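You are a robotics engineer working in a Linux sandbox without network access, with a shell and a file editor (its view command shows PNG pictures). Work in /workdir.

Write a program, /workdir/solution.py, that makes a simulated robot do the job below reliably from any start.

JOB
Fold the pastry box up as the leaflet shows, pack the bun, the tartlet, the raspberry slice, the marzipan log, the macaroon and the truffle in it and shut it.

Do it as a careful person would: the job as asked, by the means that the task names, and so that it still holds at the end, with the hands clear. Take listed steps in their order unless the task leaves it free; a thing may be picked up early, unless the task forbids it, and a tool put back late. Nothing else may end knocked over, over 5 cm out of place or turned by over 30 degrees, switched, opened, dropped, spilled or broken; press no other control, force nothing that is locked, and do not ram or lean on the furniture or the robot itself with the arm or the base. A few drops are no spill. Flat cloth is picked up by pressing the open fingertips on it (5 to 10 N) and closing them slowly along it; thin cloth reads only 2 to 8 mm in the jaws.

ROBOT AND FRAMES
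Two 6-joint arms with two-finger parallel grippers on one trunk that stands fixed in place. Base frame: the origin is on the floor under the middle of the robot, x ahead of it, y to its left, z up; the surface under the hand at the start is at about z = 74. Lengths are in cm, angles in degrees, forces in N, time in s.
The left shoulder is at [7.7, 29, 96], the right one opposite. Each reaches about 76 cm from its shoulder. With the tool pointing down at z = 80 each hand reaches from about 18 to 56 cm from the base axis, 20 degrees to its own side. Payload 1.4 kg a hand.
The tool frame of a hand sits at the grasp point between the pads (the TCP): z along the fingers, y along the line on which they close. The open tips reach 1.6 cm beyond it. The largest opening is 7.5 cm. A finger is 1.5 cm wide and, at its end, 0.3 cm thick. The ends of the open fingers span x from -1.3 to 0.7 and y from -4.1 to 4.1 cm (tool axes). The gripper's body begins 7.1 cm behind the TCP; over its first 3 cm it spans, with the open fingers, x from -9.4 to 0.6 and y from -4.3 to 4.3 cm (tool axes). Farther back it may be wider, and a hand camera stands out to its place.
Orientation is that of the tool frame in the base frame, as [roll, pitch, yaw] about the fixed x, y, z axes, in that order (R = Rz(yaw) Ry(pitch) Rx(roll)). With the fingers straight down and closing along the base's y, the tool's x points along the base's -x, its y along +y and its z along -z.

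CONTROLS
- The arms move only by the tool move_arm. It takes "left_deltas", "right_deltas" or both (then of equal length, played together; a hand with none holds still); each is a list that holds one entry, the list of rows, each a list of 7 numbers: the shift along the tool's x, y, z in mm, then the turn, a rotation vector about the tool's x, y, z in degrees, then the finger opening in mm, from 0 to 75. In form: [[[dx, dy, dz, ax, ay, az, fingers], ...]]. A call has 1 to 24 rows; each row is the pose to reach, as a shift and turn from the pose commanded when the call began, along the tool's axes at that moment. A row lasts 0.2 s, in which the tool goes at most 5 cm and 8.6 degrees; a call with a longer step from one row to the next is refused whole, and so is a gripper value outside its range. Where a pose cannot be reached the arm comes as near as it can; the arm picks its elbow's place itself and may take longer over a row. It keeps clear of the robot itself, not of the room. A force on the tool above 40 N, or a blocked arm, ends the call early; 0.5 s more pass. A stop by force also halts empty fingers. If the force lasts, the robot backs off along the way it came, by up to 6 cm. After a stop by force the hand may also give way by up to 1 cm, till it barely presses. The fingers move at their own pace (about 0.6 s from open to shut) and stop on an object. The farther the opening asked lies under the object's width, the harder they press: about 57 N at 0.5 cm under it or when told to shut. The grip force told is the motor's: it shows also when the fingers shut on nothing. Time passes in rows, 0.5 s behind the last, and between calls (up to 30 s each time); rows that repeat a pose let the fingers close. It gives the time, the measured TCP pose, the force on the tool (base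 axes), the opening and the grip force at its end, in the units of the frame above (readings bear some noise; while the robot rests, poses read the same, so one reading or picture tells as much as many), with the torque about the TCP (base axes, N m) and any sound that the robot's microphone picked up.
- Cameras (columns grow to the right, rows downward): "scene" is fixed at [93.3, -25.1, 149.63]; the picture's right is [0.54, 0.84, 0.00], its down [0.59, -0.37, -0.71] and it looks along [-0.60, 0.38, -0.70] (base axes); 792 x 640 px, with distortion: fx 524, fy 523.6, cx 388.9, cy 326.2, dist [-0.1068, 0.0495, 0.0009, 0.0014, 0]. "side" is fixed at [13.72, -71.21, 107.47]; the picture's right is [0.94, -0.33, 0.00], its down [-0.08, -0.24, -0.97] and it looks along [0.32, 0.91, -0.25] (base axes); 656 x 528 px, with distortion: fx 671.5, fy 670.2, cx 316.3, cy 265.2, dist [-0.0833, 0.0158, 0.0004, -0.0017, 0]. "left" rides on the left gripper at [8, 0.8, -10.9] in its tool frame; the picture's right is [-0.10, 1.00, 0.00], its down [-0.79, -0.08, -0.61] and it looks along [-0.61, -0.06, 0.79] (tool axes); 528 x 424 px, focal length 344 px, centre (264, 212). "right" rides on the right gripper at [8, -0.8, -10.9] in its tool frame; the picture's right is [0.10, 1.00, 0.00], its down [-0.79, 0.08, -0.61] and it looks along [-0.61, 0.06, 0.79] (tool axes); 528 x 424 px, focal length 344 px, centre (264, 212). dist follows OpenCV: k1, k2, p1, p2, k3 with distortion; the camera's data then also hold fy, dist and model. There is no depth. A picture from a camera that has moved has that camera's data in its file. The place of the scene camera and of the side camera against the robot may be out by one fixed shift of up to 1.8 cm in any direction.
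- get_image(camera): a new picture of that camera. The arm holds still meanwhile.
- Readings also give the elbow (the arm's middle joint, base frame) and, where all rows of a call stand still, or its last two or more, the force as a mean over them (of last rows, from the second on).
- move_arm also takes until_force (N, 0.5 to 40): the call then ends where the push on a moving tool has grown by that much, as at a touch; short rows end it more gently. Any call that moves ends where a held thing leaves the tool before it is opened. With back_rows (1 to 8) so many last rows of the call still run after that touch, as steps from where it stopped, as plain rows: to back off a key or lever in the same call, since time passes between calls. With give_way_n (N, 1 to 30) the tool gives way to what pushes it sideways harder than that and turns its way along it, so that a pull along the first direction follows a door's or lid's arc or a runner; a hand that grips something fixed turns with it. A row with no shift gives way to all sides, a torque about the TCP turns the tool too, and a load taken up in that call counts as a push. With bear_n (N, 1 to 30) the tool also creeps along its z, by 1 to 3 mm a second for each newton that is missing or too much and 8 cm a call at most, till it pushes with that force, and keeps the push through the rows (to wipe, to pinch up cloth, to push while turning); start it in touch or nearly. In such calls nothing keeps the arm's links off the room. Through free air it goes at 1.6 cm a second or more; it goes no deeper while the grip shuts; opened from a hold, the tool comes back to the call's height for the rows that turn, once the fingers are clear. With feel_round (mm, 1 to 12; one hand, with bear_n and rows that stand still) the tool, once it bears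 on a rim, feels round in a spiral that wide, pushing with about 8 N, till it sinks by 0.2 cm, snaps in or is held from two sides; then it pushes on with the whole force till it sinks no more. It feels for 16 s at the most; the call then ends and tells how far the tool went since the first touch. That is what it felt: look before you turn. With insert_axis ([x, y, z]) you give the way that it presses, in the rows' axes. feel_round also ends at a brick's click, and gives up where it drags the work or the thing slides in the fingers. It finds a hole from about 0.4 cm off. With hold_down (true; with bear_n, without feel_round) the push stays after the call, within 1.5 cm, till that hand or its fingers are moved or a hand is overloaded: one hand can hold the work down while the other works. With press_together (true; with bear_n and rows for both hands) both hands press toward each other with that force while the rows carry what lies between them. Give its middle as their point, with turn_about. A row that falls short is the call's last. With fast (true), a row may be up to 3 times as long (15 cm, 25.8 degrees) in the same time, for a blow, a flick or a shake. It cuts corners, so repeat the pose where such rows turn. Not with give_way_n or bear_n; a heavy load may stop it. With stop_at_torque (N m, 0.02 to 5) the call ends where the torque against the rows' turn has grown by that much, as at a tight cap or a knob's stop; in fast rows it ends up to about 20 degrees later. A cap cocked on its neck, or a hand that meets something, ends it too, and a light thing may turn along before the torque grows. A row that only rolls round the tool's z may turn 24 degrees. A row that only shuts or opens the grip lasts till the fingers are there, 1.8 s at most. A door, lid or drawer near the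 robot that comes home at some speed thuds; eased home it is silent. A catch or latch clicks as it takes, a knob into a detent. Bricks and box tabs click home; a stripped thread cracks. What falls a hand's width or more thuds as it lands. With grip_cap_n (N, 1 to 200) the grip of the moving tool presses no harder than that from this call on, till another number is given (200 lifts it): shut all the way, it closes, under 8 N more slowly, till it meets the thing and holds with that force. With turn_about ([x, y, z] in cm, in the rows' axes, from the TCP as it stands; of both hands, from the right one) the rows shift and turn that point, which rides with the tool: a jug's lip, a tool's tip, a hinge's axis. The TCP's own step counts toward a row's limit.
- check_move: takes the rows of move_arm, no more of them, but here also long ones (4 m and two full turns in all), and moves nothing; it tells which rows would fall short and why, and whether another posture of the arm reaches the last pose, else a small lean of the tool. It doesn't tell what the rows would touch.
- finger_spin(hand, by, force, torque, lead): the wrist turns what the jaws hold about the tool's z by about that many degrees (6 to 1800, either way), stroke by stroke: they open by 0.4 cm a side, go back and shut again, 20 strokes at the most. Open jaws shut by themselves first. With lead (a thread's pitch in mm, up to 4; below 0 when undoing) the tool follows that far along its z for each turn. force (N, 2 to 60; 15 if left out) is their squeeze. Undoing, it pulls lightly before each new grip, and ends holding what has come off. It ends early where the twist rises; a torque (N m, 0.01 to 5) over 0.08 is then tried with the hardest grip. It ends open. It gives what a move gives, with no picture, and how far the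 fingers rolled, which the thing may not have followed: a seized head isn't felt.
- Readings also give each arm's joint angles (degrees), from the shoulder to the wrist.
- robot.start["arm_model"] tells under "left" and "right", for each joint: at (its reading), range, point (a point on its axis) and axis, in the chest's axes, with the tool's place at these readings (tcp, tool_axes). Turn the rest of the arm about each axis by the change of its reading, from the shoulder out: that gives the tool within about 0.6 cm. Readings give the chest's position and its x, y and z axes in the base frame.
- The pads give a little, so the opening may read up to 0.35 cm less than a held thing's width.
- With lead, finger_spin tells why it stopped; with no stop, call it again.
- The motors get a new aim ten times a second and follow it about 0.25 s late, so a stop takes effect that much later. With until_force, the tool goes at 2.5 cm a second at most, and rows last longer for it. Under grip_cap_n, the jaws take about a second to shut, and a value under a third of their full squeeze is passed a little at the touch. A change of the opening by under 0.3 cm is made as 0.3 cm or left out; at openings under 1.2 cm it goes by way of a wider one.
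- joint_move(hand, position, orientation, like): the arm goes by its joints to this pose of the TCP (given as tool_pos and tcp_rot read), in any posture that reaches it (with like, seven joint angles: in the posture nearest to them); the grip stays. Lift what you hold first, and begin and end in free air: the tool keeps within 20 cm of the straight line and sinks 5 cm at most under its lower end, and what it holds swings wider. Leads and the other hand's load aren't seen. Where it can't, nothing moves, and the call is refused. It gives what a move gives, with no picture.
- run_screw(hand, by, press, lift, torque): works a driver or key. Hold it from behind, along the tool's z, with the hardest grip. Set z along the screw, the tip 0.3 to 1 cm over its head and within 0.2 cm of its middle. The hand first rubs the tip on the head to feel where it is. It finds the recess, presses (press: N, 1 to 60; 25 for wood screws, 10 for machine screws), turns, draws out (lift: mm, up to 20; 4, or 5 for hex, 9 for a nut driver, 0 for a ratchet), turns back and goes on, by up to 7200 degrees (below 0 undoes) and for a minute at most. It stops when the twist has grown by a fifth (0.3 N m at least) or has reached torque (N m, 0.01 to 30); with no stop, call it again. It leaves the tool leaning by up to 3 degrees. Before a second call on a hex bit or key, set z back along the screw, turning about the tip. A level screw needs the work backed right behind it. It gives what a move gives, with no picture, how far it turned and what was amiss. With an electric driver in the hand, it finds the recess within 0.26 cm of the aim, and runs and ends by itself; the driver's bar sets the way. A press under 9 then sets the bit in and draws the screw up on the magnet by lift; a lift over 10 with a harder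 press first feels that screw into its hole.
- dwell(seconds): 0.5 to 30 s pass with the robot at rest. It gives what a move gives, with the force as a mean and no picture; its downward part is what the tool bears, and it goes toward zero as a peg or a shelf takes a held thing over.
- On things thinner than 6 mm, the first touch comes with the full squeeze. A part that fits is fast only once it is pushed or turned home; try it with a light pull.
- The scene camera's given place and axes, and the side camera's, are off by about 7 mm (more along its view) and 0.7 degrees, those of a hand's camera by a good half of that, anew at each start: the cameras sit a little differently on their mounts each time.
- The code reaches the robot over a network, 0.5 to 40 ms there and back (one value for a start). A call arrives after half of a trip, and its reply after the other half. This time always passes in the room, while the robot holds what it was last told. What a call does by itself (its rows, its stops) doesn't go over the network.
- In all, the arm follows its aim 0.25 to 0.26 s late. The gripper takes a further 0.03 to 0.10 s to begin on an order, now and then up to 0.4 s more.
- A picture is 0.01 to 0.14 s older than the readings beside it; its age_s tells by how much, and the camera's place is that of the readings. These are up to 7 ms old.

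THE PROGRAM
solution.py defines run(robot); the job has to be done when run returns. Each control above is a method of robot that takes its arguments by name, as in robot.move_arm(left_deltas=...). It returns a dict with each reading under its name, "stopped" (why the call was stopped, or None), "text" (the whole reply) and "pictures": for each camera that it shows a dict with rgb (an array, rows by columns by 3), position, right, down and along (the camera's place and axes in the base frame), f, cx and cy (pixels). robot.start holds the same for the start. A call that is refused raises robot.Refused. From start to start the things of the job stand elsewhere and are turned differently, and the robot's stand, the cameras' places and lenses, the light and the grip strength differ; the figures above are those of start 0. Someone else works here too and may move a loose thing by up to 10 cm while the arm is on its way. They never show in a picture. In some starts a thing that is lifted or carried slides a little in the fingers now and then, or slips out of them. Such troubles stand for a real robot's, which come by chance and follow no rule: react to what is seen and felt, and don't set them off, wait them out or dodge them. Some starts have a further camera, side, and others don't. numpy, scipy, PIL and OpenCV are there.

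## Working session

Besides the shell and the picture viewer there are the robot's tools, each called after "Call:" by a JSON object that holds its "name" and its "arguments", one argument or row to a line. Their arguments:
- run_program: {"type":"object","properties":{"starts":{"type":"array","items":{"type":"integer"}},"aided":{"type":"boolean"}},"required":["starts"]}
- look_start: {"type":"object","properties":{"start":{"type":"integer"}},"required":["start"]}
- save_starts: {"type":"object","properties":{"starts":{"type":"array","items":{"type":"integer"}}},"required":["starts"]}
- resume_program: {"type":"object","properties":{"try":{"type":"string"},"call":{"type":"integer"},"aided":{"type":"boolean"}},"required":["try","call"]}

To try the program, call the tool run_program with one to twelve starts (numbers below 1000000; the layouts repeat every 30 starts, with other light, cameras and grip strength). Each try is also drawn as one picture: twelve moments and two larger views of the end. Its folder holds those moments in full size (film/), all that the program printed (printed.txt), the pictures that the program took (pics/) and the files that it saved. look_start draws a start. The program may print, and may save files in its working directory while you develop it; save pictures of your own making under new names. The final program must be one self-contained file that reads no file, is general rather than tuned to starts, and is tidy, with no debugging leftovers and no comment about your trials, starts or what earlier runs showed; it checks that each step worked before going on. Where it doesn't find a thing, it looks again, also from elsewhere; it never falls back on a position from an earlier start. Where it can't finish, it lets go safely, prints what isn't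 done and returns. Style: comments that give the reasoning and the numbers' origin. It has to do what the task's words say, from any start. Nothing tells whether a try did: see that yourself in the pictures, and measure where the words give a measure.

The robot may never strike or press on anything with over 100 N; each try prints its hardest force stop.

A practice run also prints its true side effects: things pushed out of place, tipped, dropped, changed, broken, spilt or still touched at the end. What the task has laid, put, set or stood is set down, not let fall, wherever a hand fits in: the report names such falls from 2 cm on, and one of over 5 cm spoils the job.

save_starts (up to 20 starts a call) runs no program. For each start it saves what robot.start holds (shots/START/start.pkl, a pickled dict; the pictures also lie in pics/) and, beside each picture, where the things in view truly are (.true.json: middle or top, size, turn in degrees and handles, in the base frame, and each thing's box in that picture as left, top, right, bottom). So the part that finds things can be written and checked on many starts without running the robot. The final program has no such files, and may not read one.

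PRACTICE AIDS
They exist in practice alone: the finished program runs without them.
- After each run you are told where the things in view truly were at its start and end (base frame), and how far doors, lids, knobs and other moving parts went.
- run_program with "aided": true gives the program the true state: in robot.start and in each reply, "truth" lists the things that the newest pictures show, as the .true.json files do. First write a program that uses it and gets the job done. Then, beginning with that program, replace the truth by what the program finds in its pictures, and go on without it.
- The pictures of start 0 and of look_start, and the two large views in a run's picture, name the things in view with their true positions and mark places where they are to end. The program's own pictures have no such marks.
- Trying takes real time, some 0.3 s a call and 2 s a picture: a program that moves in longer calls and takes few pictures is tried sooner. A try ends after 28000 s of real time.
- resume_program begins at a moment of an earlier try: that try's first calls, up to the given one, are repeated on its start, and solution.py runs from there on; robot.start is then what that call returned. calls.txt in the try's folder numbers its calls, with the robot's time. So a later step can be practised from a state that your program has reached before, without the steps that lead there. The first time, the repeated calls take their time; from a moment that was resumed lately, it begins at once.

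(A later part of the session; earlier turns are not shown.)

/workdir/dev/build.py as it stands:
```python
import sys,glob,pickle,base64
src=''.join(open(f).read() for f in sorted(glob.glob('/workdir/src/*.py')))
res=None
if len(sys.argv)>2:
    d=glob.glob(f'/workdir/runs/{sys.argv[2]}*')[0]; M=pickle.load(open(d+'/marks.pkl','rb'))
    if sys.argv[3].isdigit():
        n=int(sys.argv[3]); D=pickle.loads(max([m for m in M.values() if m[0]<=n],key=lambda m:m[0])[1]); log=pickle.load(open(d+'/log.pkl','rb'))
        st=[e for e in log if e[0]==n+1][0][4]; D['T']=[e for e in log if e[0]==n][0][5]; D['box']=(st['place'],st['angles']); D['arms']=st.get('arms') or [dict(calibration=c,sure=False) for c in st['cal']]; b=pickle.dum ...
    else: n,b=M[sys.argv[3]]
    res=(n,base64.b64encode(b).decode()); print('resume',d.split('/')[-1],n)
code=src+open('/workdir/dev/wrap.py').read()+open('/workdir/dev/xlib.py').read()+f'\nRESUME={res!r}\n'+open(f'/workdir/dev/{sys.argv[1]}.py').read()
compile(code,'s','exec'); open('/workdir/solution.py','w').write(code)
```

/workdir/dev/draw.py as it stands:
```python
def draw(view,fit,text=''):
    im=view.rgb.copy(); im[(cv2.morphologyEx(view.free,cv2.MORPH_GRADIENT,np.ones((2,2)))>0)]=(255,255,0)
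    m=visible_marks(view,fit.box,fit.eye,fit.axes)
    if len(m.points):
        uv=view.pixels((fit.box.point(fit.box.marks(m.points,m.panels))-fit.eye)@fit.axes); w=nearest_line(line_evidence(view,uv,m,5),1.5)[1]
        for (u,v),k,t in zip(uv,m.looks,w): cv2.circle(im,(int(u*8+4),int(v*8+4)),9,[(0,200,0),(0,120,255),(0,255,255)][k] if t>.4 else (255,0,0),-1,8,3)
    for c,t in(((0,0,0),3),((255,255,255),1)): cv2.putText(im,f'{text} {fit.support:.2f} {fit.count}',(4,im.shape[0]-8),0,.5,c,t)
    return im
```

View /tmp/m.png

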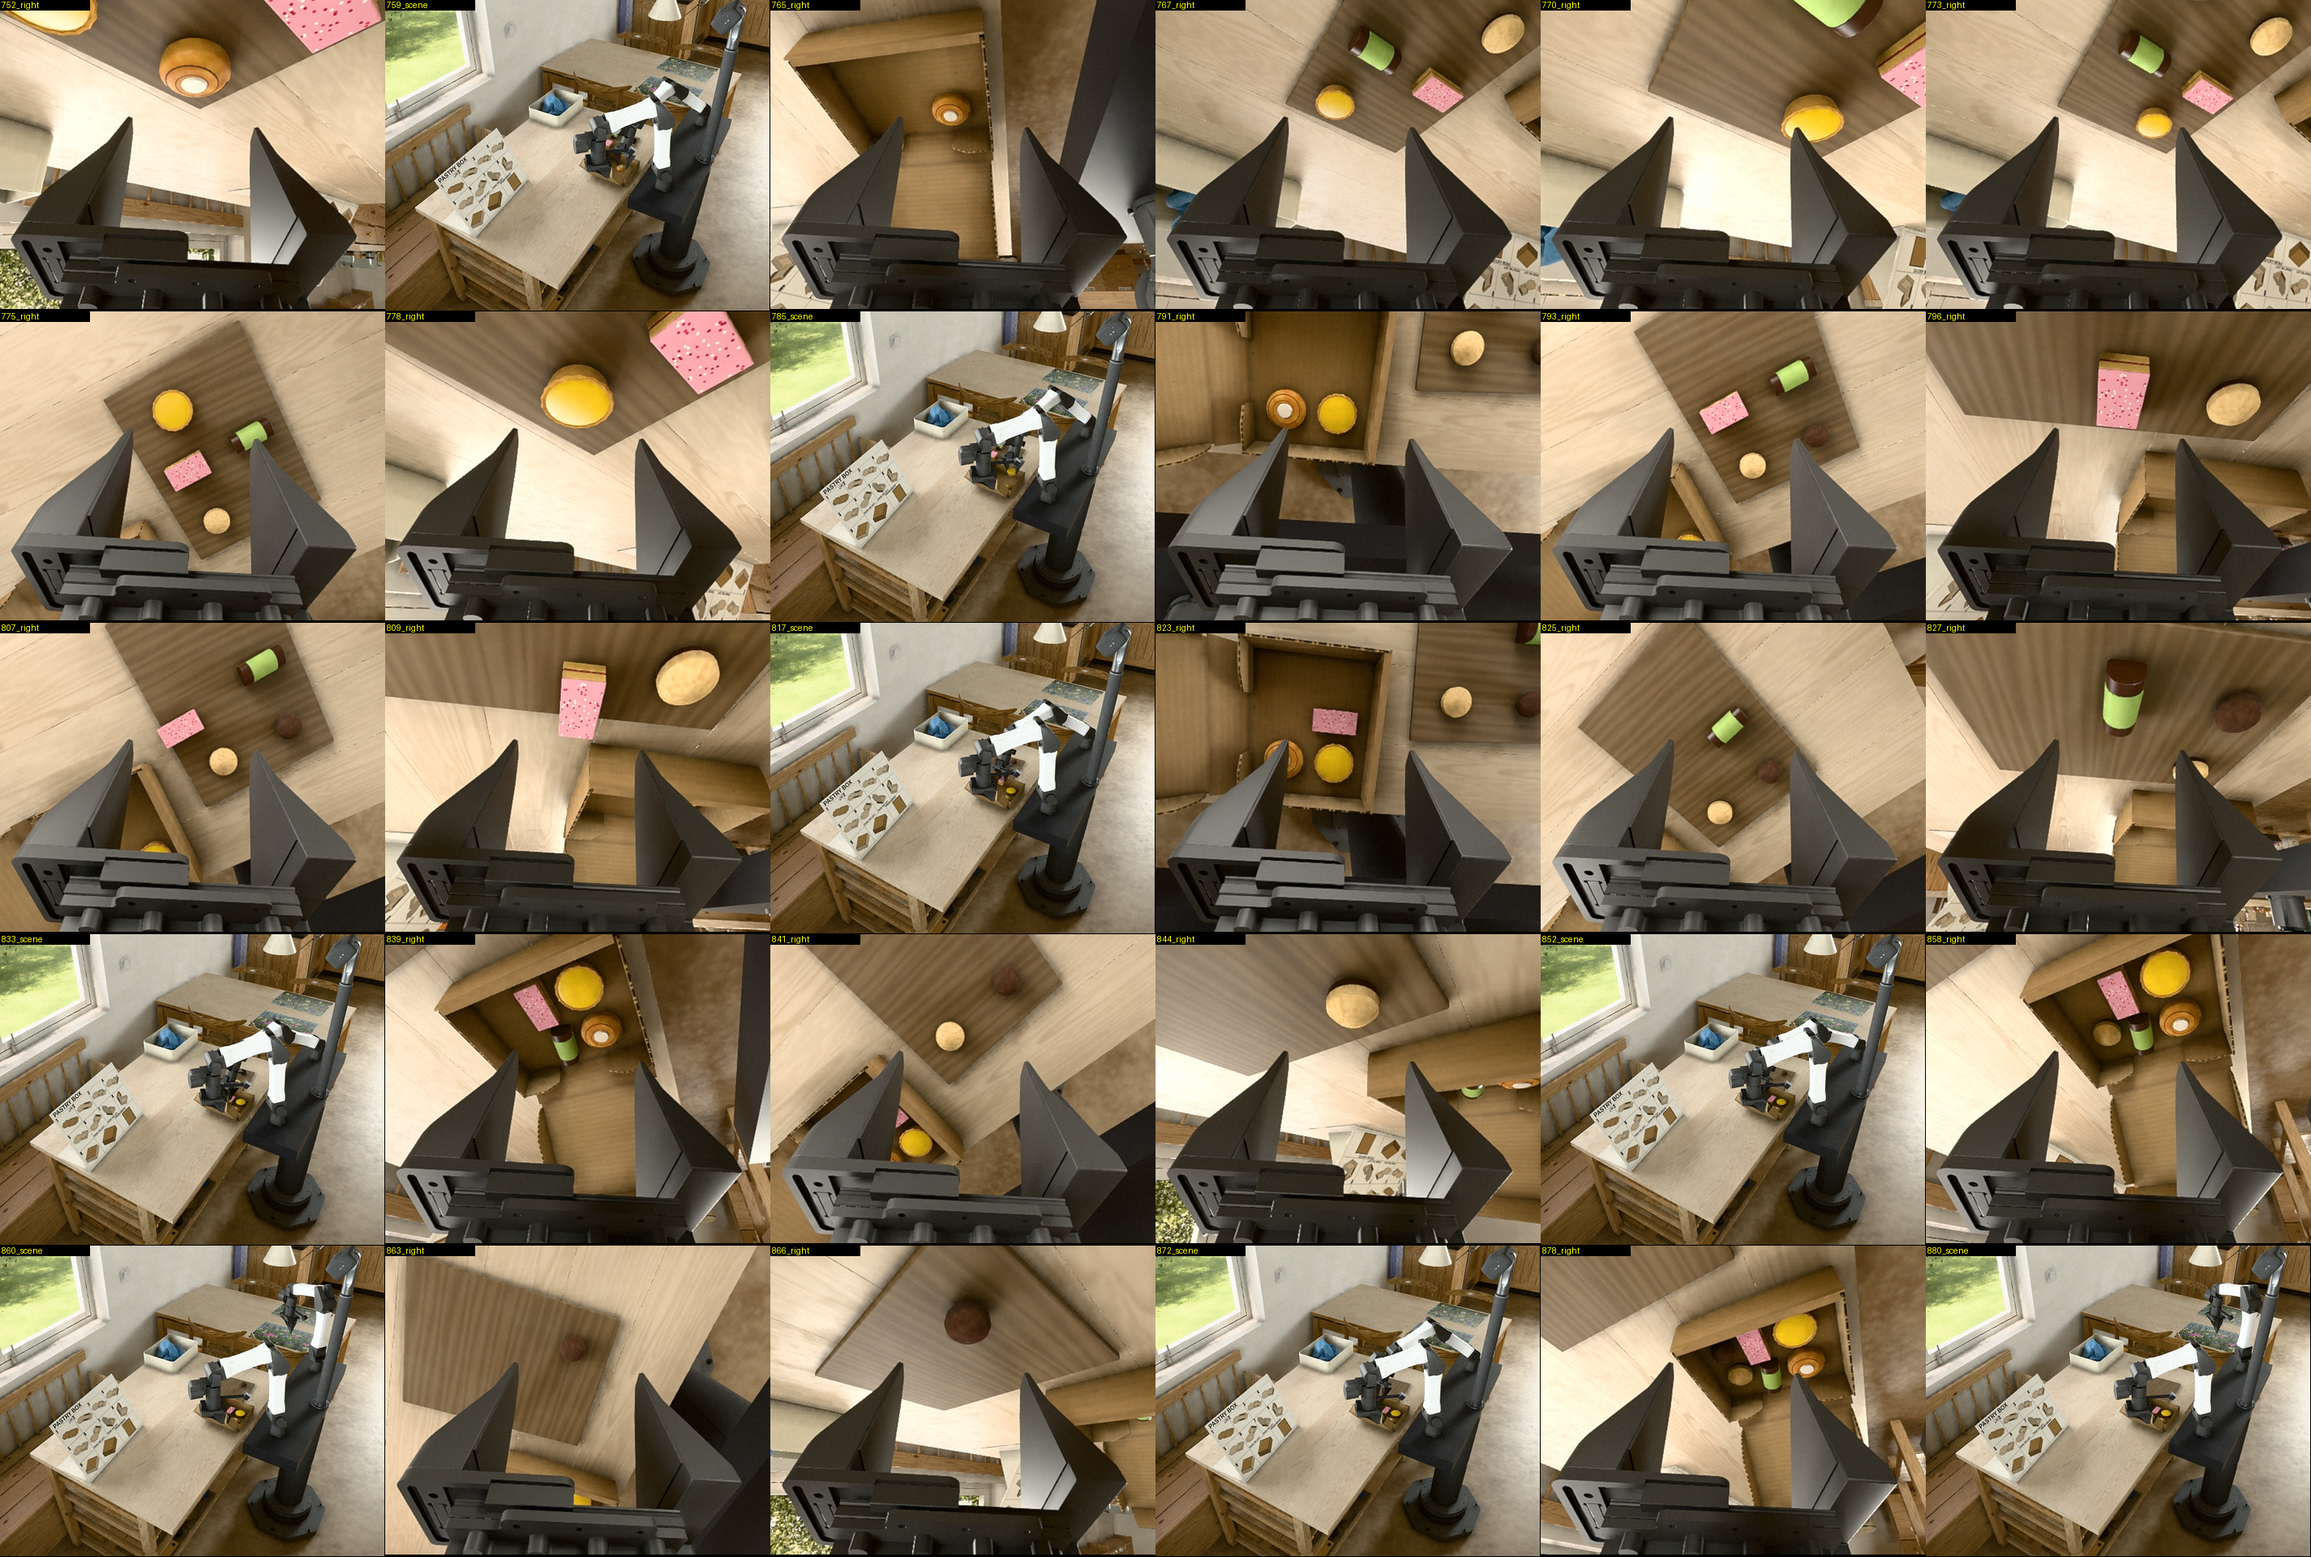

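```bash
cd /workdir; cp solution.py /tmp/sol_v2.py; python dev/build.py x3; df -h /workdir | tail -1; du -sh runs
```

```text
/dev/vda        252G   19G   64G  23% /
16G	runs
```

Call:
{"name": "run_program", "arguments": {
  "starts": [3004,3006,3017,3012,3019,3027],
  "aided": true
}}

```text
start 3004: the program ran to its end; ended at 1933 s after 799 calls; force stops 1, the hardest at 40 N; side effects: none; picture: runs/101_start3004/film.png
truly, at the start (base frame, cm): pastry box middle [43.9, 24.2, 74.1], turned -102.0 degrees; bun middle [55.9, 1.2, 75.8], turned -86.0 degrees; pastry box inside top [44.0, 24.2, 74.3], turned -102.0 degrees; tartlet middle [56.5, -8.3, 75.6], turned -86.0 degrees; raspberry slice middle [47.4, 0.7, 75.7], turned -86.0 degrees; marzipan log middle [48.1, -8.9, 75.9], turned -86.0 degrees; macaroon middle [39.0, 0.1, 75.9], turned -86.0 degrees; truffle middle [39.6, -9.4, 75.9], turned -86.0 degrees; pastry box right front ear middle [31.0, 15.1, 74.1], turned to -0.0 degrees (shut 90.0, open 0.0); pastry box right side middle [41.5, 12.9, 74.1], turned to 0.0 degrees (shut 90.0, open 0.0); pastry box front wall middle [33.5, 26.4, 74.1], turned to -0.0 degrees (shut 90.0, open 0.0); pastry box wall top middle [30.8, 27.0, 74.1], turned to -0.0 degrees (shut 90.0, open 0.0); pastry box inner wall middle [28.2, 27.5, 74.1], turned to -0.0 degrees (shut 90.0, open 0.0); pastry box right back ear middle [51.8, 10.7, 74.1], turned to 0.0 degrees (shut 90.0, open 0.0); pastry board middle [47.8, -4.1, 74.4], turned -86.0 degrees; pastry box back wall middle [54.2, 22.0, 74.1], turned to -0.0 degrees (shut 90.0, open 0.0)
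truly, at the end (base frame, cm): pastry box middle [34.7, 17.3, 74.1], turned 0.0 degrees; bun middle [30.6, 20.6, 75.3], turned -37.0 degrees; pastry box inside top [34.7, 17.5, 74.3], turned 0.0 degrees; tartlet middle [30.6, 14.5, 75.1], turned -27.0 degrees; raspberry slice middle [35.7, 14.3, 75.2], turned -91.0 degrees; marzipan log middle [35.6, 21.4, 75.4], turned -101.0 degrees; macaroon middle [39.8, 19.4, 75.4], turned -49.0 degrees; truffle middle [40.1, 14.5, 75.4], turned -39.0 degrees; pastry box back wall middle [34.7, 25.6, 76.6], turned to 87.4 degrees (shut 90.0, open 0.0); pastry box left back ear middle [28.2, 25.1, 76.6], turned to 89.4 degrees (shut 90.0, open 0.0); pastry box right back ear middle [41.2, 25.2, 76.6], turned to 89.4 degrees (shut 90.0, open 0.0); pastry box lid middle [34.7, 18.0, 78.9], turned to 92.8 degrees (shut 90.0, open 0.0); pastry box left lid wing middle [26.0, 17.7, 77.1], turned to 90.1 degrees (shut 90.0, open 0.0); pastry box left side middle [25.6, 17.3, 76.6], turned to 89.6 degrees (shut 90.0, open 0.0); pastry box right lid wing middle [43.4, 17.7, 77.1], turned to 90.1 degrees (shut 90.0, open 0.0); pastry box right side middle [43.9, 17.3, 76.6], turned to 89.5 degrees (shut 90.0, open 0.0)
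truly, parts that move: pastry box right front ear turns from 90 (shut) to 0 (open) degrees: -0 at the start, -6.7 to 149.7 on the way, 89.6 at the end; pastry box right side turns from 90 (shut) to 0 (open) degrees: 0 at the start, 0 to 139.1 on the way, 89.5 at the end; pastry box front wall turns from 90 (shut) to 0 (open) degrees: -0 at the start, -2.1 to 90.8 on the way, 89.5 at the end; pastry box wall top turns from 90 (shut) to 0 (open) degrees: -0 at the start, -0.1 to 107 on the way, 81.2 at the end; pastry box inner wall turns from 90 (shut) to 0 (open) degrees: -0 at the start, -2.4 to 108.6 on the way, 97.9 at the end; pastry box right back ear turns from 90 (shut) to 0 (open) degrees: 0 at the start, -6.8 to 152.2 on the way, 89.4 at the end; pastry box back wall turns from 90 (shut) to 0 (open) degrees: -0 at the start, -0.9 to 90.5 on the way, 87.4 at the end; pastry box left front ear turns from 90 (shut) to 0 (open) degrees: -0 at the start, -8.1 to 148.6 on the way, 89.6 at the end

start 3006: the program ran to its end; ended at 1870 s after 778 calls; force stops 0; side effects: none; picture: runs/101_start3006/film.png
truly, at the start (base frame, cm): pastry box middle [38.5, 13.4, 74.1], turned -102.0 degrees; bun middle [57.1, -29.4, 75.8], turned 174.0 degrees; pastry box inside top [38.6, 13.4, 74.3], turned -102.0 degrees; tartlet middle [47.6, -28.4, 75.6], turned 174.0 degrees; raspberry slice middle [58.0, -20.9, 75.7], turned 174.0 degrees; marzipan log middle [48.4, -20.0, 75.9], turned 174.0 degrees; macaroon middle [58.8, -12.4, 75.9], turned 174.0 degrees; truffle middle [49.2, -11.5, 75.9], turned 174.0 degrees; pastry box right front ear middle [25.6, 4.3, 74.1], turned to -0.0 degrees (shut 90.0, open 0.0); pastry box front wall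 middle [28.1, 15.5, 74.1], turned to -0.0 degrees (shut 90.0, open 0.0); pastry box wall top middle [25.4, 16.1, 74.1], turned to -0.0 degrees (shut 90.0, open 0.0); pastry box right side middle [36.1, 2.1, 74.1], turned to 0.0 degrees (shut 90.0, open 0.0); pastry box inner wall middle [22.8, 16.6, 74.1], turned to 0.0 degrees (shut 90.0, open 0.0); pastry box right back ear middle [46.4, 0.0, 74.1], turned to 0.0 degrees (shut 90.0, open 0.0); pastry box left front ear middle [30.3, 26.9, 74.1], turned to -0.0 degrees (shut 90.0, open 0.0); pastry box back wall middle [48.8, 11.3, 74.1], turned to -0.0 degrees (shut 90.0, open 0.0)
truly, at the end (base frame, cm): pastry box middle [34.5, 16.7, 74.1], turned -1.0 degrees; bun middle [30.3, 19.1, 75.3], turned -96.0 degrees; pastry box inside top [34.5, 16.8, 74.3], turned -1.0 degrees; tartlet middle [30.2, 13.7, 75.1], turned -98.0 degrees; raspberry slice middle [35.5, 13.7, 75.2], turned -92.0 degrees; marzipan log middle [35.4, 20.1, 75.4], turned -99.0 degrees; macaroon middle [39.9, 18.2, 75.4], turned -118.0 degrees; truffle middle [39.7, 12.6, 75.4], turned -121.0 degrees; pastry box left lid wing middle [25.8, 17.2, 77.1], turned to 87.8 degrees (shut 90.0, open 0.0); pastry box left side middle [25.4, 16.8, 76.6], turned to 89.5 degrees (shut 90.0, open 0.0); pastry box left back ear middle [28.2, 24.6, 76.6], turned to 89.5 degrees (shut 90.0, open 0.0); pastry box lid middle [34.5, 17.4, 78.9], turned to 92.7 degrees (shut 90.0, open 0.0); pastry box back wall middle [34.7, 24.9, 76.6], turned to 87.4 degrees (shut 90.0, open 0.0); pastry box left front ear middle [28.1, 9.0, 76.6], turned to 89.6 degrees (shut 90.0, open 0.0); pastry box wall top middle [34.4, 8.8, 79.0], turned to 81.3 degrees (shut 90.0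, open 0.0); pastry box lid flap middle [34.4, 9.6, 77.0], turned to 86.9 degrees (shut 90.0, open 0.0)
truly, parts that move: pastry box right front ear turns from 90 (shut) to 0 (open) degrees: -0 at the start, -5.9 to 149.4 on the way, 89.6 at the end; pastry box front wall turns from 90 (shut) to 0 (open) degrees: -0 at the start, -1.8 to 91.2 on the way, 89.5 at the end; pastry box wall top turns from 90 (shut) to 0 (open) degrees: -0 at the start, -0.1 to 105.5 on the way, 81.3 at the end; pastry box right side turns from 90 (shut) to 0 (open) degrees: 0 at the start, 0 to 138.6 on the way, 90.5 at the end; pastry box inner wall turns from 90 (shut) to 0 (open) degrees: 0 at the start, -3.1 to 108.5 on the way, 97.8 at the end; pastry box right back ear turns from 90 (shut) to 0 (open) degrees: 0 at the start, -6.1 to 151.9 on the way, 89.4 at the end; pastry box left front ear turns from 90 (shut) to 0 (open) degrees: -0 at the start, -6.4 to 148.2 on the way, 89.6 at the end; pastry box back wall turns from 90 (shut) to 0 (open) degrees: -0 at the start, -1.1 to 90.5 on the way, 87.4 at the end

start 3017: the program ran to its end; ended at 2240 s after 919 calls; force stops 0; side effects: gift bun broken; picture: runs/101_start3017/film.png
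truly, at the start (base frame, cm): pastry box middle [40.8, 26.6, 74.1], turned -99.0 degrees; bun middle [41.1, -20.9, 75.8], turned 162.0 degrees; pastry box inside top [41.0, 26.6, 74.3], turned -99.0 degrees; tartlet middle [32.0, -17.9, 75.6], turned 162.0 degrees; raspberry slice middle [43.7, -12.8, 75.7], turned 162.0 degrees; marzipan log middle [34.6, -9.8, 75.9], turned 162.0 degrees; macaroon middle [46.4, -4.8, 75.9], turned 162.0 degrees; truffle middle [37.3, -1.7, 75.9], turned 162.0 degrees; pastry box right front ear middle [28.5, 16.8, 74.1], turned to -0.0 degrees (shut 90.0, open 0.0); pastry box right side middle [39.1, 15.2, 74.1], turned to 0.0 degrees (shut 90.0, open 0.0); pastry board middle [39.2, -11.3, 74.4], turned 162.0 degrees; pastry box front wall middle [30.4, 28.2, 74.1], turned to -0.0 degrees (shut 90.0, open 0.0); pastry box wall top middle [27.6, 28.6, 74.1], turned to -0.0 degrees (shut 90.0, open 0.0); pastry box inner wall middle [25.0, 29.0, 74.1], turned to 0.0 degrees (shut 90.0, open 0.0); pastry box right back ear middle [49.5, 13.7, 74.1], turned to 0.0 degrees (shut 90.0, open 0.0); pastry box back wall middle [51.3, 25.1, 74.1], turned to -0.0 degrees (shut 90.0, open 0.0)
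truly, at the end (base frame, cm): pastry box middle [33.0, 15.9, 74.1], turned 1.0 degrees; bun middle [28.9, 20.0, 75.3], turned -124.0 degrees; pastry box inside top [33.0, 16.1, 74.3], turned 1.0 degrees; tartlet middle [29.0, 14.1, 75.1], turned -138.0 degrees; raspberry slice middle [34.2, 13.7, 75.2], turned -90.0 degrees; marzipan log middle [33.7, 20.4, 75.4], turned -89.0 degrees; macaroon middle [38.4, 19.6, 75.4], turned -138.0 degrees; truffle middle [38.7, 13.7, 75.4], turned -150.0 degrees; pastry box left lid wing middle [24.3, 16.1, 77.1], turned to 90.2 degrees (shut 90.0, open 0.0); pastry box left side middle [23.8, 15.7, 76.6], turned to 89.5 degrees (shut 90.0, open 0.0); pastry box left back ear middle [26.3, 23.6, 76.6], turned to 89.4 degrees (shut 90.0, open 0.0); pastry box lid middle [33.0, 16.6, 78.9], turned to 92.9 degrees (shut 90.0, open 0.0); pastry box back wall middle [32.8, 24.2, 76.6], turned to 87.4 degrees (shut 90.0, open 0.0); pastry box left front ear middle [26.9, 7.9, 76.6], turned to 89.6 degrees (shut 90.0, open 0.0); pastry box wall top middle [33.1, 8.1, 79.0], turned to 81.8 degrees (shut 90.0, open 0.0); pastry box lid flap middle [33.1, 8.9, 76.9], turned to 86.7 degrees (shut 90.0, open 0.0)
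truly, parts that move: pastry box right front ear turns from 90 (shut) to 0 (open) degrees: -0 at the start, -7.4 to 149.3 on the way, 89.6 at the end; pastry box right side turns from 90 (shut) to 0 (open) degrees: 0 at the start, 0 to 139.7 on the way, 89.5 at the end; pastry box front wall turns from 90 (shut) to 0 (open) degrees: -0 at the start, -1.7 to 91.6 on the way, 89.5 at the end; pastry box wall top turns from 90 (shut) to 0 (open) degrees: -0 at the start, -0.2 to 106.7 on the way, 81.8 at the end; pastry box inner wall turns from 90 (shut) to 0 (open) degrees: 0 at the start, -3.1 to 109 on the way, 97.3 at the end; pastry box right back ear turns from 90 (shut) to 0 (open) degrees: 0 at the start, -7.7 to 152.3 on the way, 89.4 at the end; pastry box back wall turns from 90 (shut) to 0 (open) degrees: -0 at the start, -0.5 to 90.6 on the way, 87.4 at the end; pastry box left front ear turns from 90 (shut) to 0 (open) degrees: -0 at the start, -1.3 to 148.8 on the way, 89.6 at the end

start 3012: the program ran to its end; ended at 2154 s after 888 calls; force stops 2, the hardest at 40 N; side effects: none; picture: runs/101_start3012/film.png
truly, at the start (base frame, cm): pastry box middle [40.7, 25.4, 74.1], turned -108.0 degrees; bun middle [37.6, -19.6, 75.8], turned 166.0 degrees; pastry box inside top [40.8, 25.3, 74.3], turned -108.0 degrees; tartlet middle [28.3, -17.3, 75.6], turned 166.0 degrees; raspberry slice middle [39.7, -11.4, 75.7], turned 166.0 degrees; marzipan log middle [30.4, -9.0, 75.9], turned 166.0 degrees; macaroon middle [41.8, -3.2, 75.9], turned 166.0 degrees; truffle middle [32.5, -0.8, 75.9], turned 166.0 degrees; pastry board middle [35.0, -10.2, 74.4], turned 166.0 degrees; pastry box right front ear middle [26.9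, 17.6, 74.1], turned to -0.0 degrees (shut 90.0, open 0.0); pastry box right side middle [37.2, 14.3, 74.1], turned to 0.0 degrees (shut 90.0, open 0.0); pastry box front wall middle [30.6, 28.6, 74.1], turned to -0.0 degrees (shut 90.0, open 0.0); pastry box wall top middle [28.0, 29.4, 74.1], turned to -0.0 degrees (shut 90.0, open 0.0); pastry box right back ear middle [47.2, 11.2, 74.1], turned to 0.0 degrees (shut 90.0, open 0.0); pastry box inner wall middle [25.4, 30.2, 74.1], turned to 0.0 degrees (shut 90.0, open 0.0); pastry box back wall middle [50.8, 22.1, 74.1], turned to -0.0 degrees (shut 90.0, open 0.0)
truly, at the end (base frame, cm): pastry box middle [36.7, 15.5, 74.1], turned -1.0 degrees; bun middle [32.6, 18.8, 75.3], turned -126.0 degrees; pastry box inside top [36.7, 15.7, 74.3], turned -1.0 degrees; tartlet middle [32.5, 12.8, 75.1], turned -167.0 degrees; raspberry slice middle [37.6, 12.1, 75.2], turned -95.0 degrees; marzipan log middle [37.7, 19.1, 75.4], turned 78.0 degrees; macaroon middle [41.8, 17.2, 75.4], turned -151.0 degrees; truffle middle [41.9, 12.2, 75.4], turned -146.0 degrees; pastry box left back ear middle [30.4, 23.5, 76.6], turned to 89.4 degrees (shut 90.0, open 0.0); pastry box back wall middle [36.9, 23.8, 76.6], turned to 87.4 degrees (shut 90.0, open 0.0); pastry box left lid wing middle [28.0, 16.1, 77.0], turned to 90.8 degrees (shut 90.0, open 0.0); pastry box left side middle [27.5, 15.7, 76.6], turned to 89.7 degrees (shut 90.0, open 0.0); pastry box lid middle [36.7, 16.2, 78.9], turned to 93.0 degrees (shut 90.0, open 0.0); pastry box right back ear middle [43.3, 23.2, 76.6], turned to 89.4 degrees (shut 90.0, open 0.0); pastry box left front ear middle [30.3, 7.8, 76.6], turned to 89.6 degrees (shut 90.0, open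 0.0); pastry box wall top middle [36.5, 7.7, 79.0], turned to 81.2 degrees (shut 90.0, open 0.0)
truly, parts that move: pastry box right front ear turns from 90 (shut) to 0 (open) degrees: -0 at the start, -7.9 to 149.2 on the way, 89.6 at the end; pastry box right side turns from 90 (shut) to 0 (open) degrees: 0 at the start, 0 to 139.9 on the way, 89.5 at the end; pastry box front wall turns from 90 (shut) to 0 (open) degrees: -0 at the start, -1.6 to 90.8 on the way, 89.5 at the end; pastry box wall top turns from 90 (shut) to 0 (open) degrees: -0 at the start, -0.3 to 108.1 on the way, 81.2 at the end; pastry box right back ear turns from 90 (shut) to 0 (open) degrees: 0 at the start, -8.1 to 152.8 on the way, 89.4 at the end; pastry box inner wall turns from 90 (shut) to 0 (open) degrees: 0 at the start, -3.2 to 108.8 on the way, 97.8 at the end; pastry box back wall turns from 90 (shut) to 0 (open) degrees: -0 at the start, -1.2 to 90.5 on the way, 87.4 at the end; pastry box left side turns from 90 (shut) to 0 (open) degrees: 0 at the start, 0 to 136.5 on the way, 89.7 at the end

start 3019: the program ran to its end; ended at 2125 s after 874 calls; force stops 0; side effects: none; picture: runs/101_start3019/film.png
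truly, at the start (base frame, cm): pastry box middle [44.1, 20.4, 74.1], turned 36.0 degrees; bun middle [36.7, -18.3, 75.8], turned 94.0 degrees; pastry box inside top [44.0, 20.5, 74.3], turned 36.0 degrees; tartlet middle [36.1, -8.7, 75.6], turned 94.0 degrees; raspberry slice middle [45.2, -17.7, 75.7], turned 94.0 degrees; marzipan log middle [44.6, -8.2, 75.9], turned 94.0 degrees; macaroon middle [53.6, -17.2, 75.9], turned 94.0 degrees; truffle middle [53.0, -7.6, 75.9], turned 94.0 degrees; pastry box left side middle [34.7, 13.7, 74.1], turned to 0.0 degrees (shut 90.0, open 0.0); pastry box left back ear middle [28.6, 22.2, 74.1], turned to 0.0 degrees (shut 90.0, open 0.0); pastry box left front ear middle [40.9, 4.9, 74.1], turned to -0.0 degrees (shut 90.0, open 0.0); pastry box back wall middle [37.9, 29.0, 74.1], turned to -0.0 degrees (shut 90.0, open 0.0); pastry box front wall middle [50.2, 11.8, 74.1], turned to -0.0 degrees (shut 90.0, open 0.0); pastry box left lid wing middle [23.3, 31.3, 74.1], turned to 0.0 degrees (shut 90.0, open 0.0); pastry box wall top middle [51.8, 9.6, 74.1], turned to -0.0 degrees (shut 90.0, open 0.0); pastry box inner wall middle [53.4, 7.4, 74.1], turned to -0.0 degrees (shut 90.0, open 0.0)
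truly, at the end (base frame, cm): pastry box middle [36.2, 14.9, 74.1], turned -1.0 degrees; bun middle [32.0, 17.9, 75.3], turned 163.0 degrees; pastry box inside top [36.2, 15.1, 74.3], turned -1.0 degrees; tartlet middle [32.0, 11.7, 75.1], turned 151.0 degrees; raspberry slice middle [37.0, 11.8, 75.2], turned 87.0 degrees; marzipan log middle [36.8, 18.3, 75.4], turned 78.0 degrees; macaroon middle [41.6, 16.6, 75.4], turned 164.0 degrees; truffle middle [41.5, 11.8, 75.4], turned 159.0 degrees; pastry box left back ear middle [29.8, 22.9, 76.6], turned to 89.4 degrees (shut 90.0, open 0.0); pastry box left lid wing middle [27.6, 15.5, 77.1], turned to 91.4 degrees (shut 90.0, open 0.0); pastry box left side middle [27.0, 15.0, 76.6], turned to 89.5 degrees (shut 90.0, open 0.0); pastry box back wall middle [36.3, 23.2, 76.6], turned to 87.4 degrees (shut 90.0, open 0.0); pastry box lid middle [36.2, 15.6, 78.9], turned to 92.9 degrees (shut 90.0, open 0.0); pastry box right back ear middle [42.8, 22.7, 76.6], turned to 89.4 degrees (shut 90.0, open 0.0); pastry box left front ear middle [29.9, 7.2, 76.6], turned to 89.6 degrees (shut 90.0, open 0.0); pastry box wall top middle [36.1, 7.1, 79.0], turned to 81.0 degrees (shut 90.0, open 0.0)
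truly, parts that move: pastry box left side turns from 90 (shut) to 0 (open) degrees: 0 at the start, 0 to 134.8 on the way, 89.5 at the end; pastry box left back ear turns from 90 (shut) to 0 (open) degrees: 0 at the start, -0.7 to 151.9 on the way, 89.4 at the end; pastry box left front ear turns from 90 (shut) to 0 (open) degrees: -0 at the start, -0.7 to 148.6 on the way, 89.6 at the end; pastry box back wall turns from 90 (shut) to 0 (open) degrees: -0 at the start, -1.2 to 90.5 on the way, 87.4 at the end; pastry box front wall turns from 90 (shut) to 0 (open) degrees: -0 at the start, -1.5 to 90.8 on the way, 89.5 at the end; pastry box left lid wing turns from 90 (shut) to 0 (open) degrees: 0 at the start, 0 to 154 on the way, 91.4 at the end; pastry box wall top turns from 90 (shut) to 0 (open) degrees: -0 at the start, -0.2 to 107.3 on the way, 81 at the end; pastry box inner wall turns from 90 (shut) to 0 (open) degrees: -0 at the start, -3.4 to 109.1 on the way, 98 at the end

start 3027: the program ran to its end; ended at 2162 s after 913 calls; force stops 4, the hardest at 40 N; side effects: none; picture: runs/101_start3027/film.png
truly, at the start (base frame, cm): pastry box middle [44.3, 17.4, 74.1], turned -90.0 degrees; bun middle [57.5, -28.3, 75.8], turned 147.0 degrees; pastry box inside top [44.4, 17.4, 74.3], turned -90.0 degrees; tartlet middle [49.5, -23.0, 75.6], turned 147.0 degrees; raspberry slice middle [62.2, -21.2, 75.7], turned 147.0 degrees; marzipan log middle [54.2, -15.9, 75.9], turned 147.0 degrees; macaroon middle [66.9, -14.1, 75.9], turned 147.0 degrees; truffle middle [58.9, -8.8, 75.9], turned 147.0 degrees; pastry box right front ear middle [33.6, 5.8, 74.1], turned to -0.0 degrees (shut 90.0, open 0.0); pastry box inner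 wall middle [28.2, 17.3, 74.1], turned to 0.0 degrees (shut 90.0, open 0.0); pastry box wall top middle [30.9, 17.3, 74.1], turned to -0.0 degrees (shut 90.0, open 0.0); pastry box front wall middle [33.7, 17.3, 74.1], turned to -0.0 degrees (shut 90.0, open 0.0); pastry box right side middle [44.3, 5.8, 74.1], turned to 0.0 degrees (shut 90.0, open 0.0); pastry box left front ear middle [33.4, 28.9, 74.1], turned to -0.0 degrees (shut 90.0, open 0.0); pastry box right back ear middle [54.8, 5.9, 74.1], turned to 0.0 degrees (shut 90.0, open 0.0); pastry box left side middle [44.2, 28.9, 74.1], turned to 0.0 degrees (shut 90.0, open 0.0)
truly, at the end (base frame, cm): pastry box middle [35.5, 16.2, 74.1], turned 3.0 degrees; bun middle [31.2, 18.8, 75.3], turned -121.0 degrees; pastry box inside top [35.4, 16.4, 74.3], turned 3.0 degrees; tartlet middle [31.6, 12.7, 75.1], turned -133.0 degrees; raspberry slice middle [36.7, 13.1, 75.2], turned -88.0 degrees; marzipan log middle [36.0, 19.6, 75.4], turned -98.0 degrees; macaroon middle [40.7, 18.8, 75.4], turned -143.0 degrees; truffle middle [41.0, 13.0, 75.4], turned -145.0 degrees; pastry box left lid wing middle [26.7, 16.1, 77.1], turned to 88.3 degrees (shut 90.0, open 0.0); pastry box left side middle [26.3, 15.7, 76.6], turned to 89.5 degrees (shut 90.0, open 0.0); pastry box left back ear middle [28.6, 23.7, 76.6], turned to 89.4 degrees (shut 90.0, open 0.0); pastry box lid middle [35.4, 16.9, 78.9], turned to 92.9 degrees (shut 90.0, open 0.0); pastry box back wall middle [35.0, 24.4, 76.6], turned to 87.4 degrees (shut 90.0, open 0.0); pastry box left front ear middle [29.6, 8.0, 76.6], turned to 89.6 degrees (shut 90.0, open 0.0); pastry box wall top middle [35.9, 8.3, 79.0], turned to 81.1 degrees (shut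 90.0, open 0.0); pastry box lid flap middle [35.8, 9.2, 76.9], turned to 86.8 degrees (shut 90.0, open 0.0)
truly, parts that move: pastry box right front ear turns from 90 (shut) to 0 (open) degrees: -0 at the start, -6.9 to 149.3 on the way, 89.6 at the end; pastry box inner wall turns from 90 (shut) to 0 (open) degrees: 0 at the start, -3 to 109 on the way, 97.9 at the end; pastry box wall top turns from 90 (shut) to 0 (open) degrees: -0 at the start, -0.2 to 106.8 on the way, 81.1 at the end; pastry box front wall turns from 90 (shut) to 0 (open) degrees: -0 at the start, -1.8 to 90.8 on the way, 89.5 at the end; pastry box right side turns from 90 (shut) to 0 (open) degrees: 0 at the start, 0 to 139.4 on the way, 89.5 at the end; pastry box left front ear turns from 90 (shut) to 0 (open) degrees: -0 at the start, -1.3 to 148.3 on the way, 89.6 at the end; pastry box right back ear turns from 90 (shut) to 0 (open) degrees: 0 at the start, -7.2 to 152.4 on the way, 89.4 at the end; pastry box left side turns from 90 (shut) to 0 (open) degrees: 0 at the start, 0 to 135.3 on the way, 89.5 at the end
```

```bash
cd /workdir; cat dev/off.py; cat dev/tr.py; cat dev/xlib.py; python dev/tr.py 101_start3017 bun | head -120
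```

```text
# offline: real modules + helpers
import sys,glob,json,pickle,time,os
exec(''.join(open(f).read() for f in sorted(glob.glob('/workdir/src/*.py'))))
np.set_printoptions(precision=2, suppress=True, linewidth=170)
if os.path.exists('/tmp/m.png'): os.remove('/tmp/m.png')
def start(s): return pickle.load(open(f'/workdir/shots/{s}/start.pkl','rb'))
def truths(s):
    T={}
    for f in glob.glob(f'/workdir/shots/{s}/pics/*.true.json'):
        for t in json.load(open(f))['things']: T[t['name']]=t
    return T
def tile(ims,cols,f=1.,name='/tmp/m.png'):
    H=max(i.shape[0] for i in ims); W=max(i.shape[1] for i in ims); ims=[np.pad(i,((0,H-i.shape[0]),(0,W-i.shape[1]),(0,0))) for i in ims]
    ims=[cv2.resize(i,None,fx=f,fy=f,interpolation=cv2.INTER_AREA) for i in ims]; ims+=[ims[0]*0]*(-len(ims)%cols)
    cv2.imwrite(name,np.vstack([np.hstack(ims[i:i+cols]) for i in range(0,len(ims),cols)])[...,::-1])
exec(open('/workdir/dev/draw.py').read())
def load(run): return pickle.load(open(glob.glob(f'/workdir/runs/{run}*')[0]+'/log.pkl','rb'))
def tbox(T):
    t=T['pastry box']; b=Box((*t['centre'][:2],t['yaw']))
    for n in NAMES[1:]: b.angles[n]=T.get('pastry box '+n,{}).get('now',0.)
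    return b
def views(run,cal=None):
    "yield n,camera,view,true box,arm"
    log=load(run); s=int(glob.glob(f'/workdir/runs/{run}*')[0].split('start')[-1])%30; st=start(s); A={h:Arm(h,st) for h in('left','right')}
    for n,name,k,rep,state,T in log:
        if name=='get_image':
            c=k['camera']; arm=A.get(c)
            if arm: arm.calibration=(state['cal'] if cal is None else log[cal][4]['cal'])[c=='right']
            if n==log[0][0]: continue
            yield n,c,View(rep['pictures'][c],arm,[a for a in A.values() if a is not arm]),(tbox(T) if 'pastry box' in T else None),arm
        elif 'left_tool_pos' in rep:
            for a in A.values(): a.read(rep)
import pickle,sys,numpy as np
run,name=sys.argv[1],sys.argv[2]
L=pickle.load(open(f'/workdir/runs/{run}/log.pkl','rb'))
last=None
for n,nm,kw,reply,state,truth in L:
    if truth:
        for k,v in truth.items():
            if name in k:
                s=str(v)[:200]
                if s!=last: print(n,nm,k,s); last=s
# tracing of the real program
def _trace(owner,name,after=None,before=None):
    f=owner[name] if isinstance(owner,dict) else getattr(owner,name)
    def g(*a,**k):
        if before: before(*a,**k)
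        try: out=f(*a,**k)
        except Trouble as e:
            if before: say('>> Trouble in',name,str(e)[:110])
            raise
        if after: after(out,*a,**k)
        return out
    if isinstance(owner,dict): owner[name]=g
    else: setattr(owner,name,g)
def _short(a): return ' '.join((f'H{x.point[0]:.0f},{x.point[1]:.0f}f{x.flip}' if isinstance(x,Hinge) else f'{x:.0f}' if isinstance(x,float) else x.side if isinstance(x,Arm) else str(x)) for x in a)
for _n in('pinch_up','overfold','flatten','fold_ear','hold_down','scoop_hook','lift_front','raise_front','lock_front','lift_lid','raise_back','shut_lid'):
    _trace(globals(),_n,before=lambda job,*a,_n=_n,**k: say('>>',job.robot.n,_n,_short(a)))
_LAST=[None]
_trace(globals(),'make_out',after=lambda out,*a: _LAST.__setitem__(0,out))
def _looked(out,job,*g):
    r=job.robot; names=[n for x in g for n in x[-1]]; f=_LAST[0]
    if 'pastry box' not in r.T: return say('>>',r.n,'look',job.box.place,*[f'{SHORT[n]}={job.box.angles[n]:.0f}' for n in names],f's{f.support:.2f}')
    b=r.box(); e=job.box.place-b.place; e[2]=wrap(e[2])
    say('>>',r.n,'look @%.1f,%.1f,%.0f err %.1f,%.1f,%.1f'%(*job.box.place,*e),*[f'{SHORT[n]}={job.box.angles[n]:.0f}/{b.angles[n]:.0f}' for n in NAMES[1:] if n in names or abs(job.box.angles[n]-b.angles[n])>6],f's{f.support:.2f}')
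    if 'wall top' in names and len(names)==1: b.angles['wall top']+=b.angles['inner wall']
    if TRUE_ANGLES: job.box.angles.update({n:b.angles[n] for n in names})
_trace(Job,'look',after=_looked)
_trace(Job,'slide',before=lambda job,h,a,path: say('>>',job.robot.n,'slide',_short([h]),path[-1].round(0),len(path)))
_trace(globals(),'plan_slide',after=lambda out,*a: say('>> plan %.2f'%out[0]))
_trace(globals(),'comfort',after=lambda out,g,b,p,n: len(p)==1 and out[0][0]<.55 and say('>> comfort %.2f'%out[0][0]))
_trace(Job,'calibrate',after=lambda out,job,arm,*d: say('>>',job.robot.n,'cal',arm.side,bool(out),arm.calibration[:9].round(1)))
_trace(globals(),'solve_calibration',after=lambda out,arm,s,*a: say('>> mis',out[2].round(1)))
_trace(Job,'approach',before=lambda *a: None)
def _bear(out,job):
    r=job.robot
    if 'pastry box' in r.T: r.offset=job.box.place-r.box().place; r.offset[2]=wrap(r.offset[2])
    say('>> bearings',job.box.place,r.offset,'edge',job.ground.edge)
_trace(Job,'get_bearings',after=_bear)
def _true(job,n):
    t=job.robot.T.get(n); return None if t is None else np.r_[t['centre'][:2]+job.robot.offset[:2],t['foot_top_z'][0],t['yaw']]
def _perr(job,n,p):
    t=_true(job,n)
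    if t is None or p is None: return ''
    e=p-t; e[3]=wrap(2*e[3])/2*(n in LONG); k=job.robot.T[n]['tilt']
    return ('e%.1f,%.1f'%tuple(e[:2]) if abs(e[:2]).max()>.65 else '')+(' z%.1f'%e[2] if abs(e[2])>.25 else '')+(' a%.0f'%e[3] if abs(e[3])>10 else '')+(' tilt%d'%k if k>5 else '')
_trace(Job,'locate',after=lambda out,job,n,**k: say('>> P',job.robot.n,n[:3],'?' if out is None else ('in ' if job.box.holds(out[:3]) else '')+_perr(job,n,out)))
_trace(globals(),'choose_grip',after=lambda out,job,n,p: say('>> grip %.2f'%out[0],out[1] and np.round(out[1]),out[2]) or out[0]<.6 and say('>> P grip%.1f'%out[0]))
_trace(globals(),'pick_up',after=lambda out,job,n,w: say('>> P pick',_perr(job,n,out),'o%.1f'%job.right.opening),before=lambda *a:None)
_trace(globals(),'carry',before=lambda *a:None)
_trace(globals(),'set_down',before=lambda *a:None)
_trace(Job,'box_has_stayed',after=lambda out,job: out or say('>> P BOX MOVED'))
TRUE_ANGLES=False
STAGES=dict(bearings=lambda j:j.get_bearings(),sides=lambda j:j.fold_sides(),rcal=lambda j:j.calibrate_right(),ears=lambda j:j.fold_ears(),hook=lambda j:j.crease_hook(),front=lambda j:j.fold_front(),
  wings=lambda j:[j.fold_flap(n,86) for n in('left lid wing','right lid wing')],flap=lambda j:j.fold_flap('lid flap',74),back=lambda j:j.fold_back(),pack=lambda j:[j.pack(n) for n in PASTRIES]+[j.pack_strays()],shut=lambda j:j.shut())
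def stages(job,a,b):
    k=list(STAGES)
    for n in k[k.index(a):k.index(b)+1]: STAGES[n](job); job.robot.mark(n)
1 move_arm bun {'name': 'bun', 'centre': [41.1, -20.9, 75.8], 'size': [5.0, 5.0, 2.0], 'yaw': 162.0, 'tilt': 0, 'foot_top_z': [74.8, 76.8]}
675 move_arm bun {'name': 'bun', 'centre': [41.2, -21.2, 75.8], 'size': [5.0, 5.0, 2.0], 'yaw': 162.0, 'tilt': 0, 'foot_top_z': [74.8, 76.8]}
676 move_arm bun {'name': 'bun', 'centre': [41.2, -21.1, 75.8], 'size': [5.0, 5.0, 2.0], 'yaw': 163.0, 'tilt': 0, 'foot_top_z': [74.8, 76.8]}
688 move_arm bun {'name': 'bun', 'centre': [41.7, -21.1, 75.7], 'size': [5.0, 5.0, 2.0], 'yaw': 164.0, 'tilt': 2, 'foot_top_z': [74.7, 76.8]}
689 move_arm bun {'name': 'bun', 'centre': [41.7, -21.1, 75.8], 'size': [5.0, 5.0, 2.0], 'yaw': 164.0, 'tilt': 0, 'foot_top_z': [74.8, 76.8]}
702 move_arm bun {'name': 'bun', 'centre': [41.7, -21.2, 75.8], 'size': [5.0, 5.0, 2.0], 'yaw': 164.0, 'tilt': 0, 'foot_top_z': [74.8, 76.9]}
703 move_arm bun {'name': 'bun', 'centre': [31.8, 18.4, 80.4], 'size': [5.0, 5.0, 2.0], 'yaw': -132.0, 'tilt': 27, 'foot_top_z': [77.9, 82.8]}
704 move_arm bun {'name': 'bun', 'centre': [29.9, 19.9, 80.4], 'size': [5.0, 5.0, 2.0], 'yaw': -129.0, 'tilt': 25, 'foot_top_z': [78.0, 82.8]}
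705 move_arm bun {'name': 'bun', 'centre': [29.9, 20.1, 80.1], 'size': [5.0, 5.0, 2.0], 'yaw': -127.0, 'tilt': 20, 'foot_top_z': [78.0, 82.3]}
708 move_arm bun {'name': 'bun', 'centre': [41.5, -21.2, 78.8], 'size': [5.0, 5.0, 2.0], 'yaw': 163.0, 'tilt': 19, 'foot_top_z': [76.8, 80.9]}
709 move_arm bun {'name': 'bun', 'centre': [41.4, -21.3, 78.8], 'size': [5.0, 5.0, 2.0], 'yaw': 163.0, 'tilt': 19, 'foot_top_z': [76.7, 80.8]}
710 move_arm bun {'name': 'bun', 'centre': [41.5, -21.3, 79.0], 'size': [5.0, 5.0, 2.0], 'yaw': 163.0, 'tilt': 19, 'foot_top_z': [77.0, 81.1]}
711 move_arm bun {'name': 'bun', 'centre': [41.9, -21.2, 75.6], 'size': [5.0, 5.0, 2.0], 'yaw': 165.0, 'tilt': 2, 'foot_top_z': [74.5, 76.8]}
712 move_arm bun {'name': 'bun', 'centre': [41.9, -21.2, 75.8], 'size': [5.0, 5.0, 2.0], 'yaw': 165.0, 'tilt': 0, 'foot_top_z': [74.8, 76.8]}
754 move_arm bun {'name': 'bun', 'centre': [41.9, -21.2, 75.7], 'size': [5.0, 5.0, 2.0], 'yaw': 165.0, 'tilt': 1, 'foot_top_z': [74.7, 76.8]}
755 move_arm bun {'name': 'bun', 'centre': [41.9, -21.2, 75.8], 'size': [5.0, 5.0, 2.0], 'yaw': 165.0, 'tilt': 0, 'foot_top_z': [74.8, 76.8]}
768 move_arm bun {'name': 'bun', 'centre': [41.8, -21.3, 75.8], 'size': [5.0, 5.0, 2.0], 'yaw': 165.0, 'tilt': 0, 'foot_top_z': [74.8, 76.9]}
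769 move_arm bun {'name': 'bun', 'centre': [32.0, 17.8, 80.6], 'size': [5.0, 5.0, 2.0], 'yaw': -131.0, 'tilt': 9, 'foot_top_z': [79.0, 82.1]}
770 move_arm bun {'name': 'bun', 'centre': [28.6, 20.7, 80.5], 'size': [5.0, 5.0, 2.0], 'yaw': -125.0, 'tilt': 10, 'foot_top_z': [78.9, 82.1]}
772 move_arm bun {'name': 'bun', 'centre': [28.6, 20.9, 75.3], 'size': [5.0, 5.0, 2.0], 'yaw': -125.0, 'tilt': 0, 'foot_top_z': [74.3, 76.4]}
773 move_arm bun {'name': 'bun', 'centre': [28.6, 20.9, 75.3], 'size': [5.0, 5.0, 2.0], 'yaw': -125.0, 'tilt': 0, 'foot_top_z': [74.3, 76.3]}
847 move_arm bun {'name': 'bun', 'centre': [28.7, 20.9, 75.3], 'size': [5.0, 5.0, 2.0], 'yaw': -124.0, 'tilt': 0, 'foot_top_z': [74.3, 76.3]}
896 move_arm bun {'name': 'bun', 'centre': [28.6, 20.3, 75.3], 'size': [5.0, 5.0, 2.0], 'yaw': -124.0, 'tilt': 0, 'foot_top_z': [74.3, 76.3]}
904 move_arm bun {'name': 'bun', 'centre': [28.9, 20.0, 75.3], 'size': [5.0, 5.0, 2.0], 'yaw': -124.0, 'tilt': 0, 'foot_top_z': [74.3, 76.3]}
```

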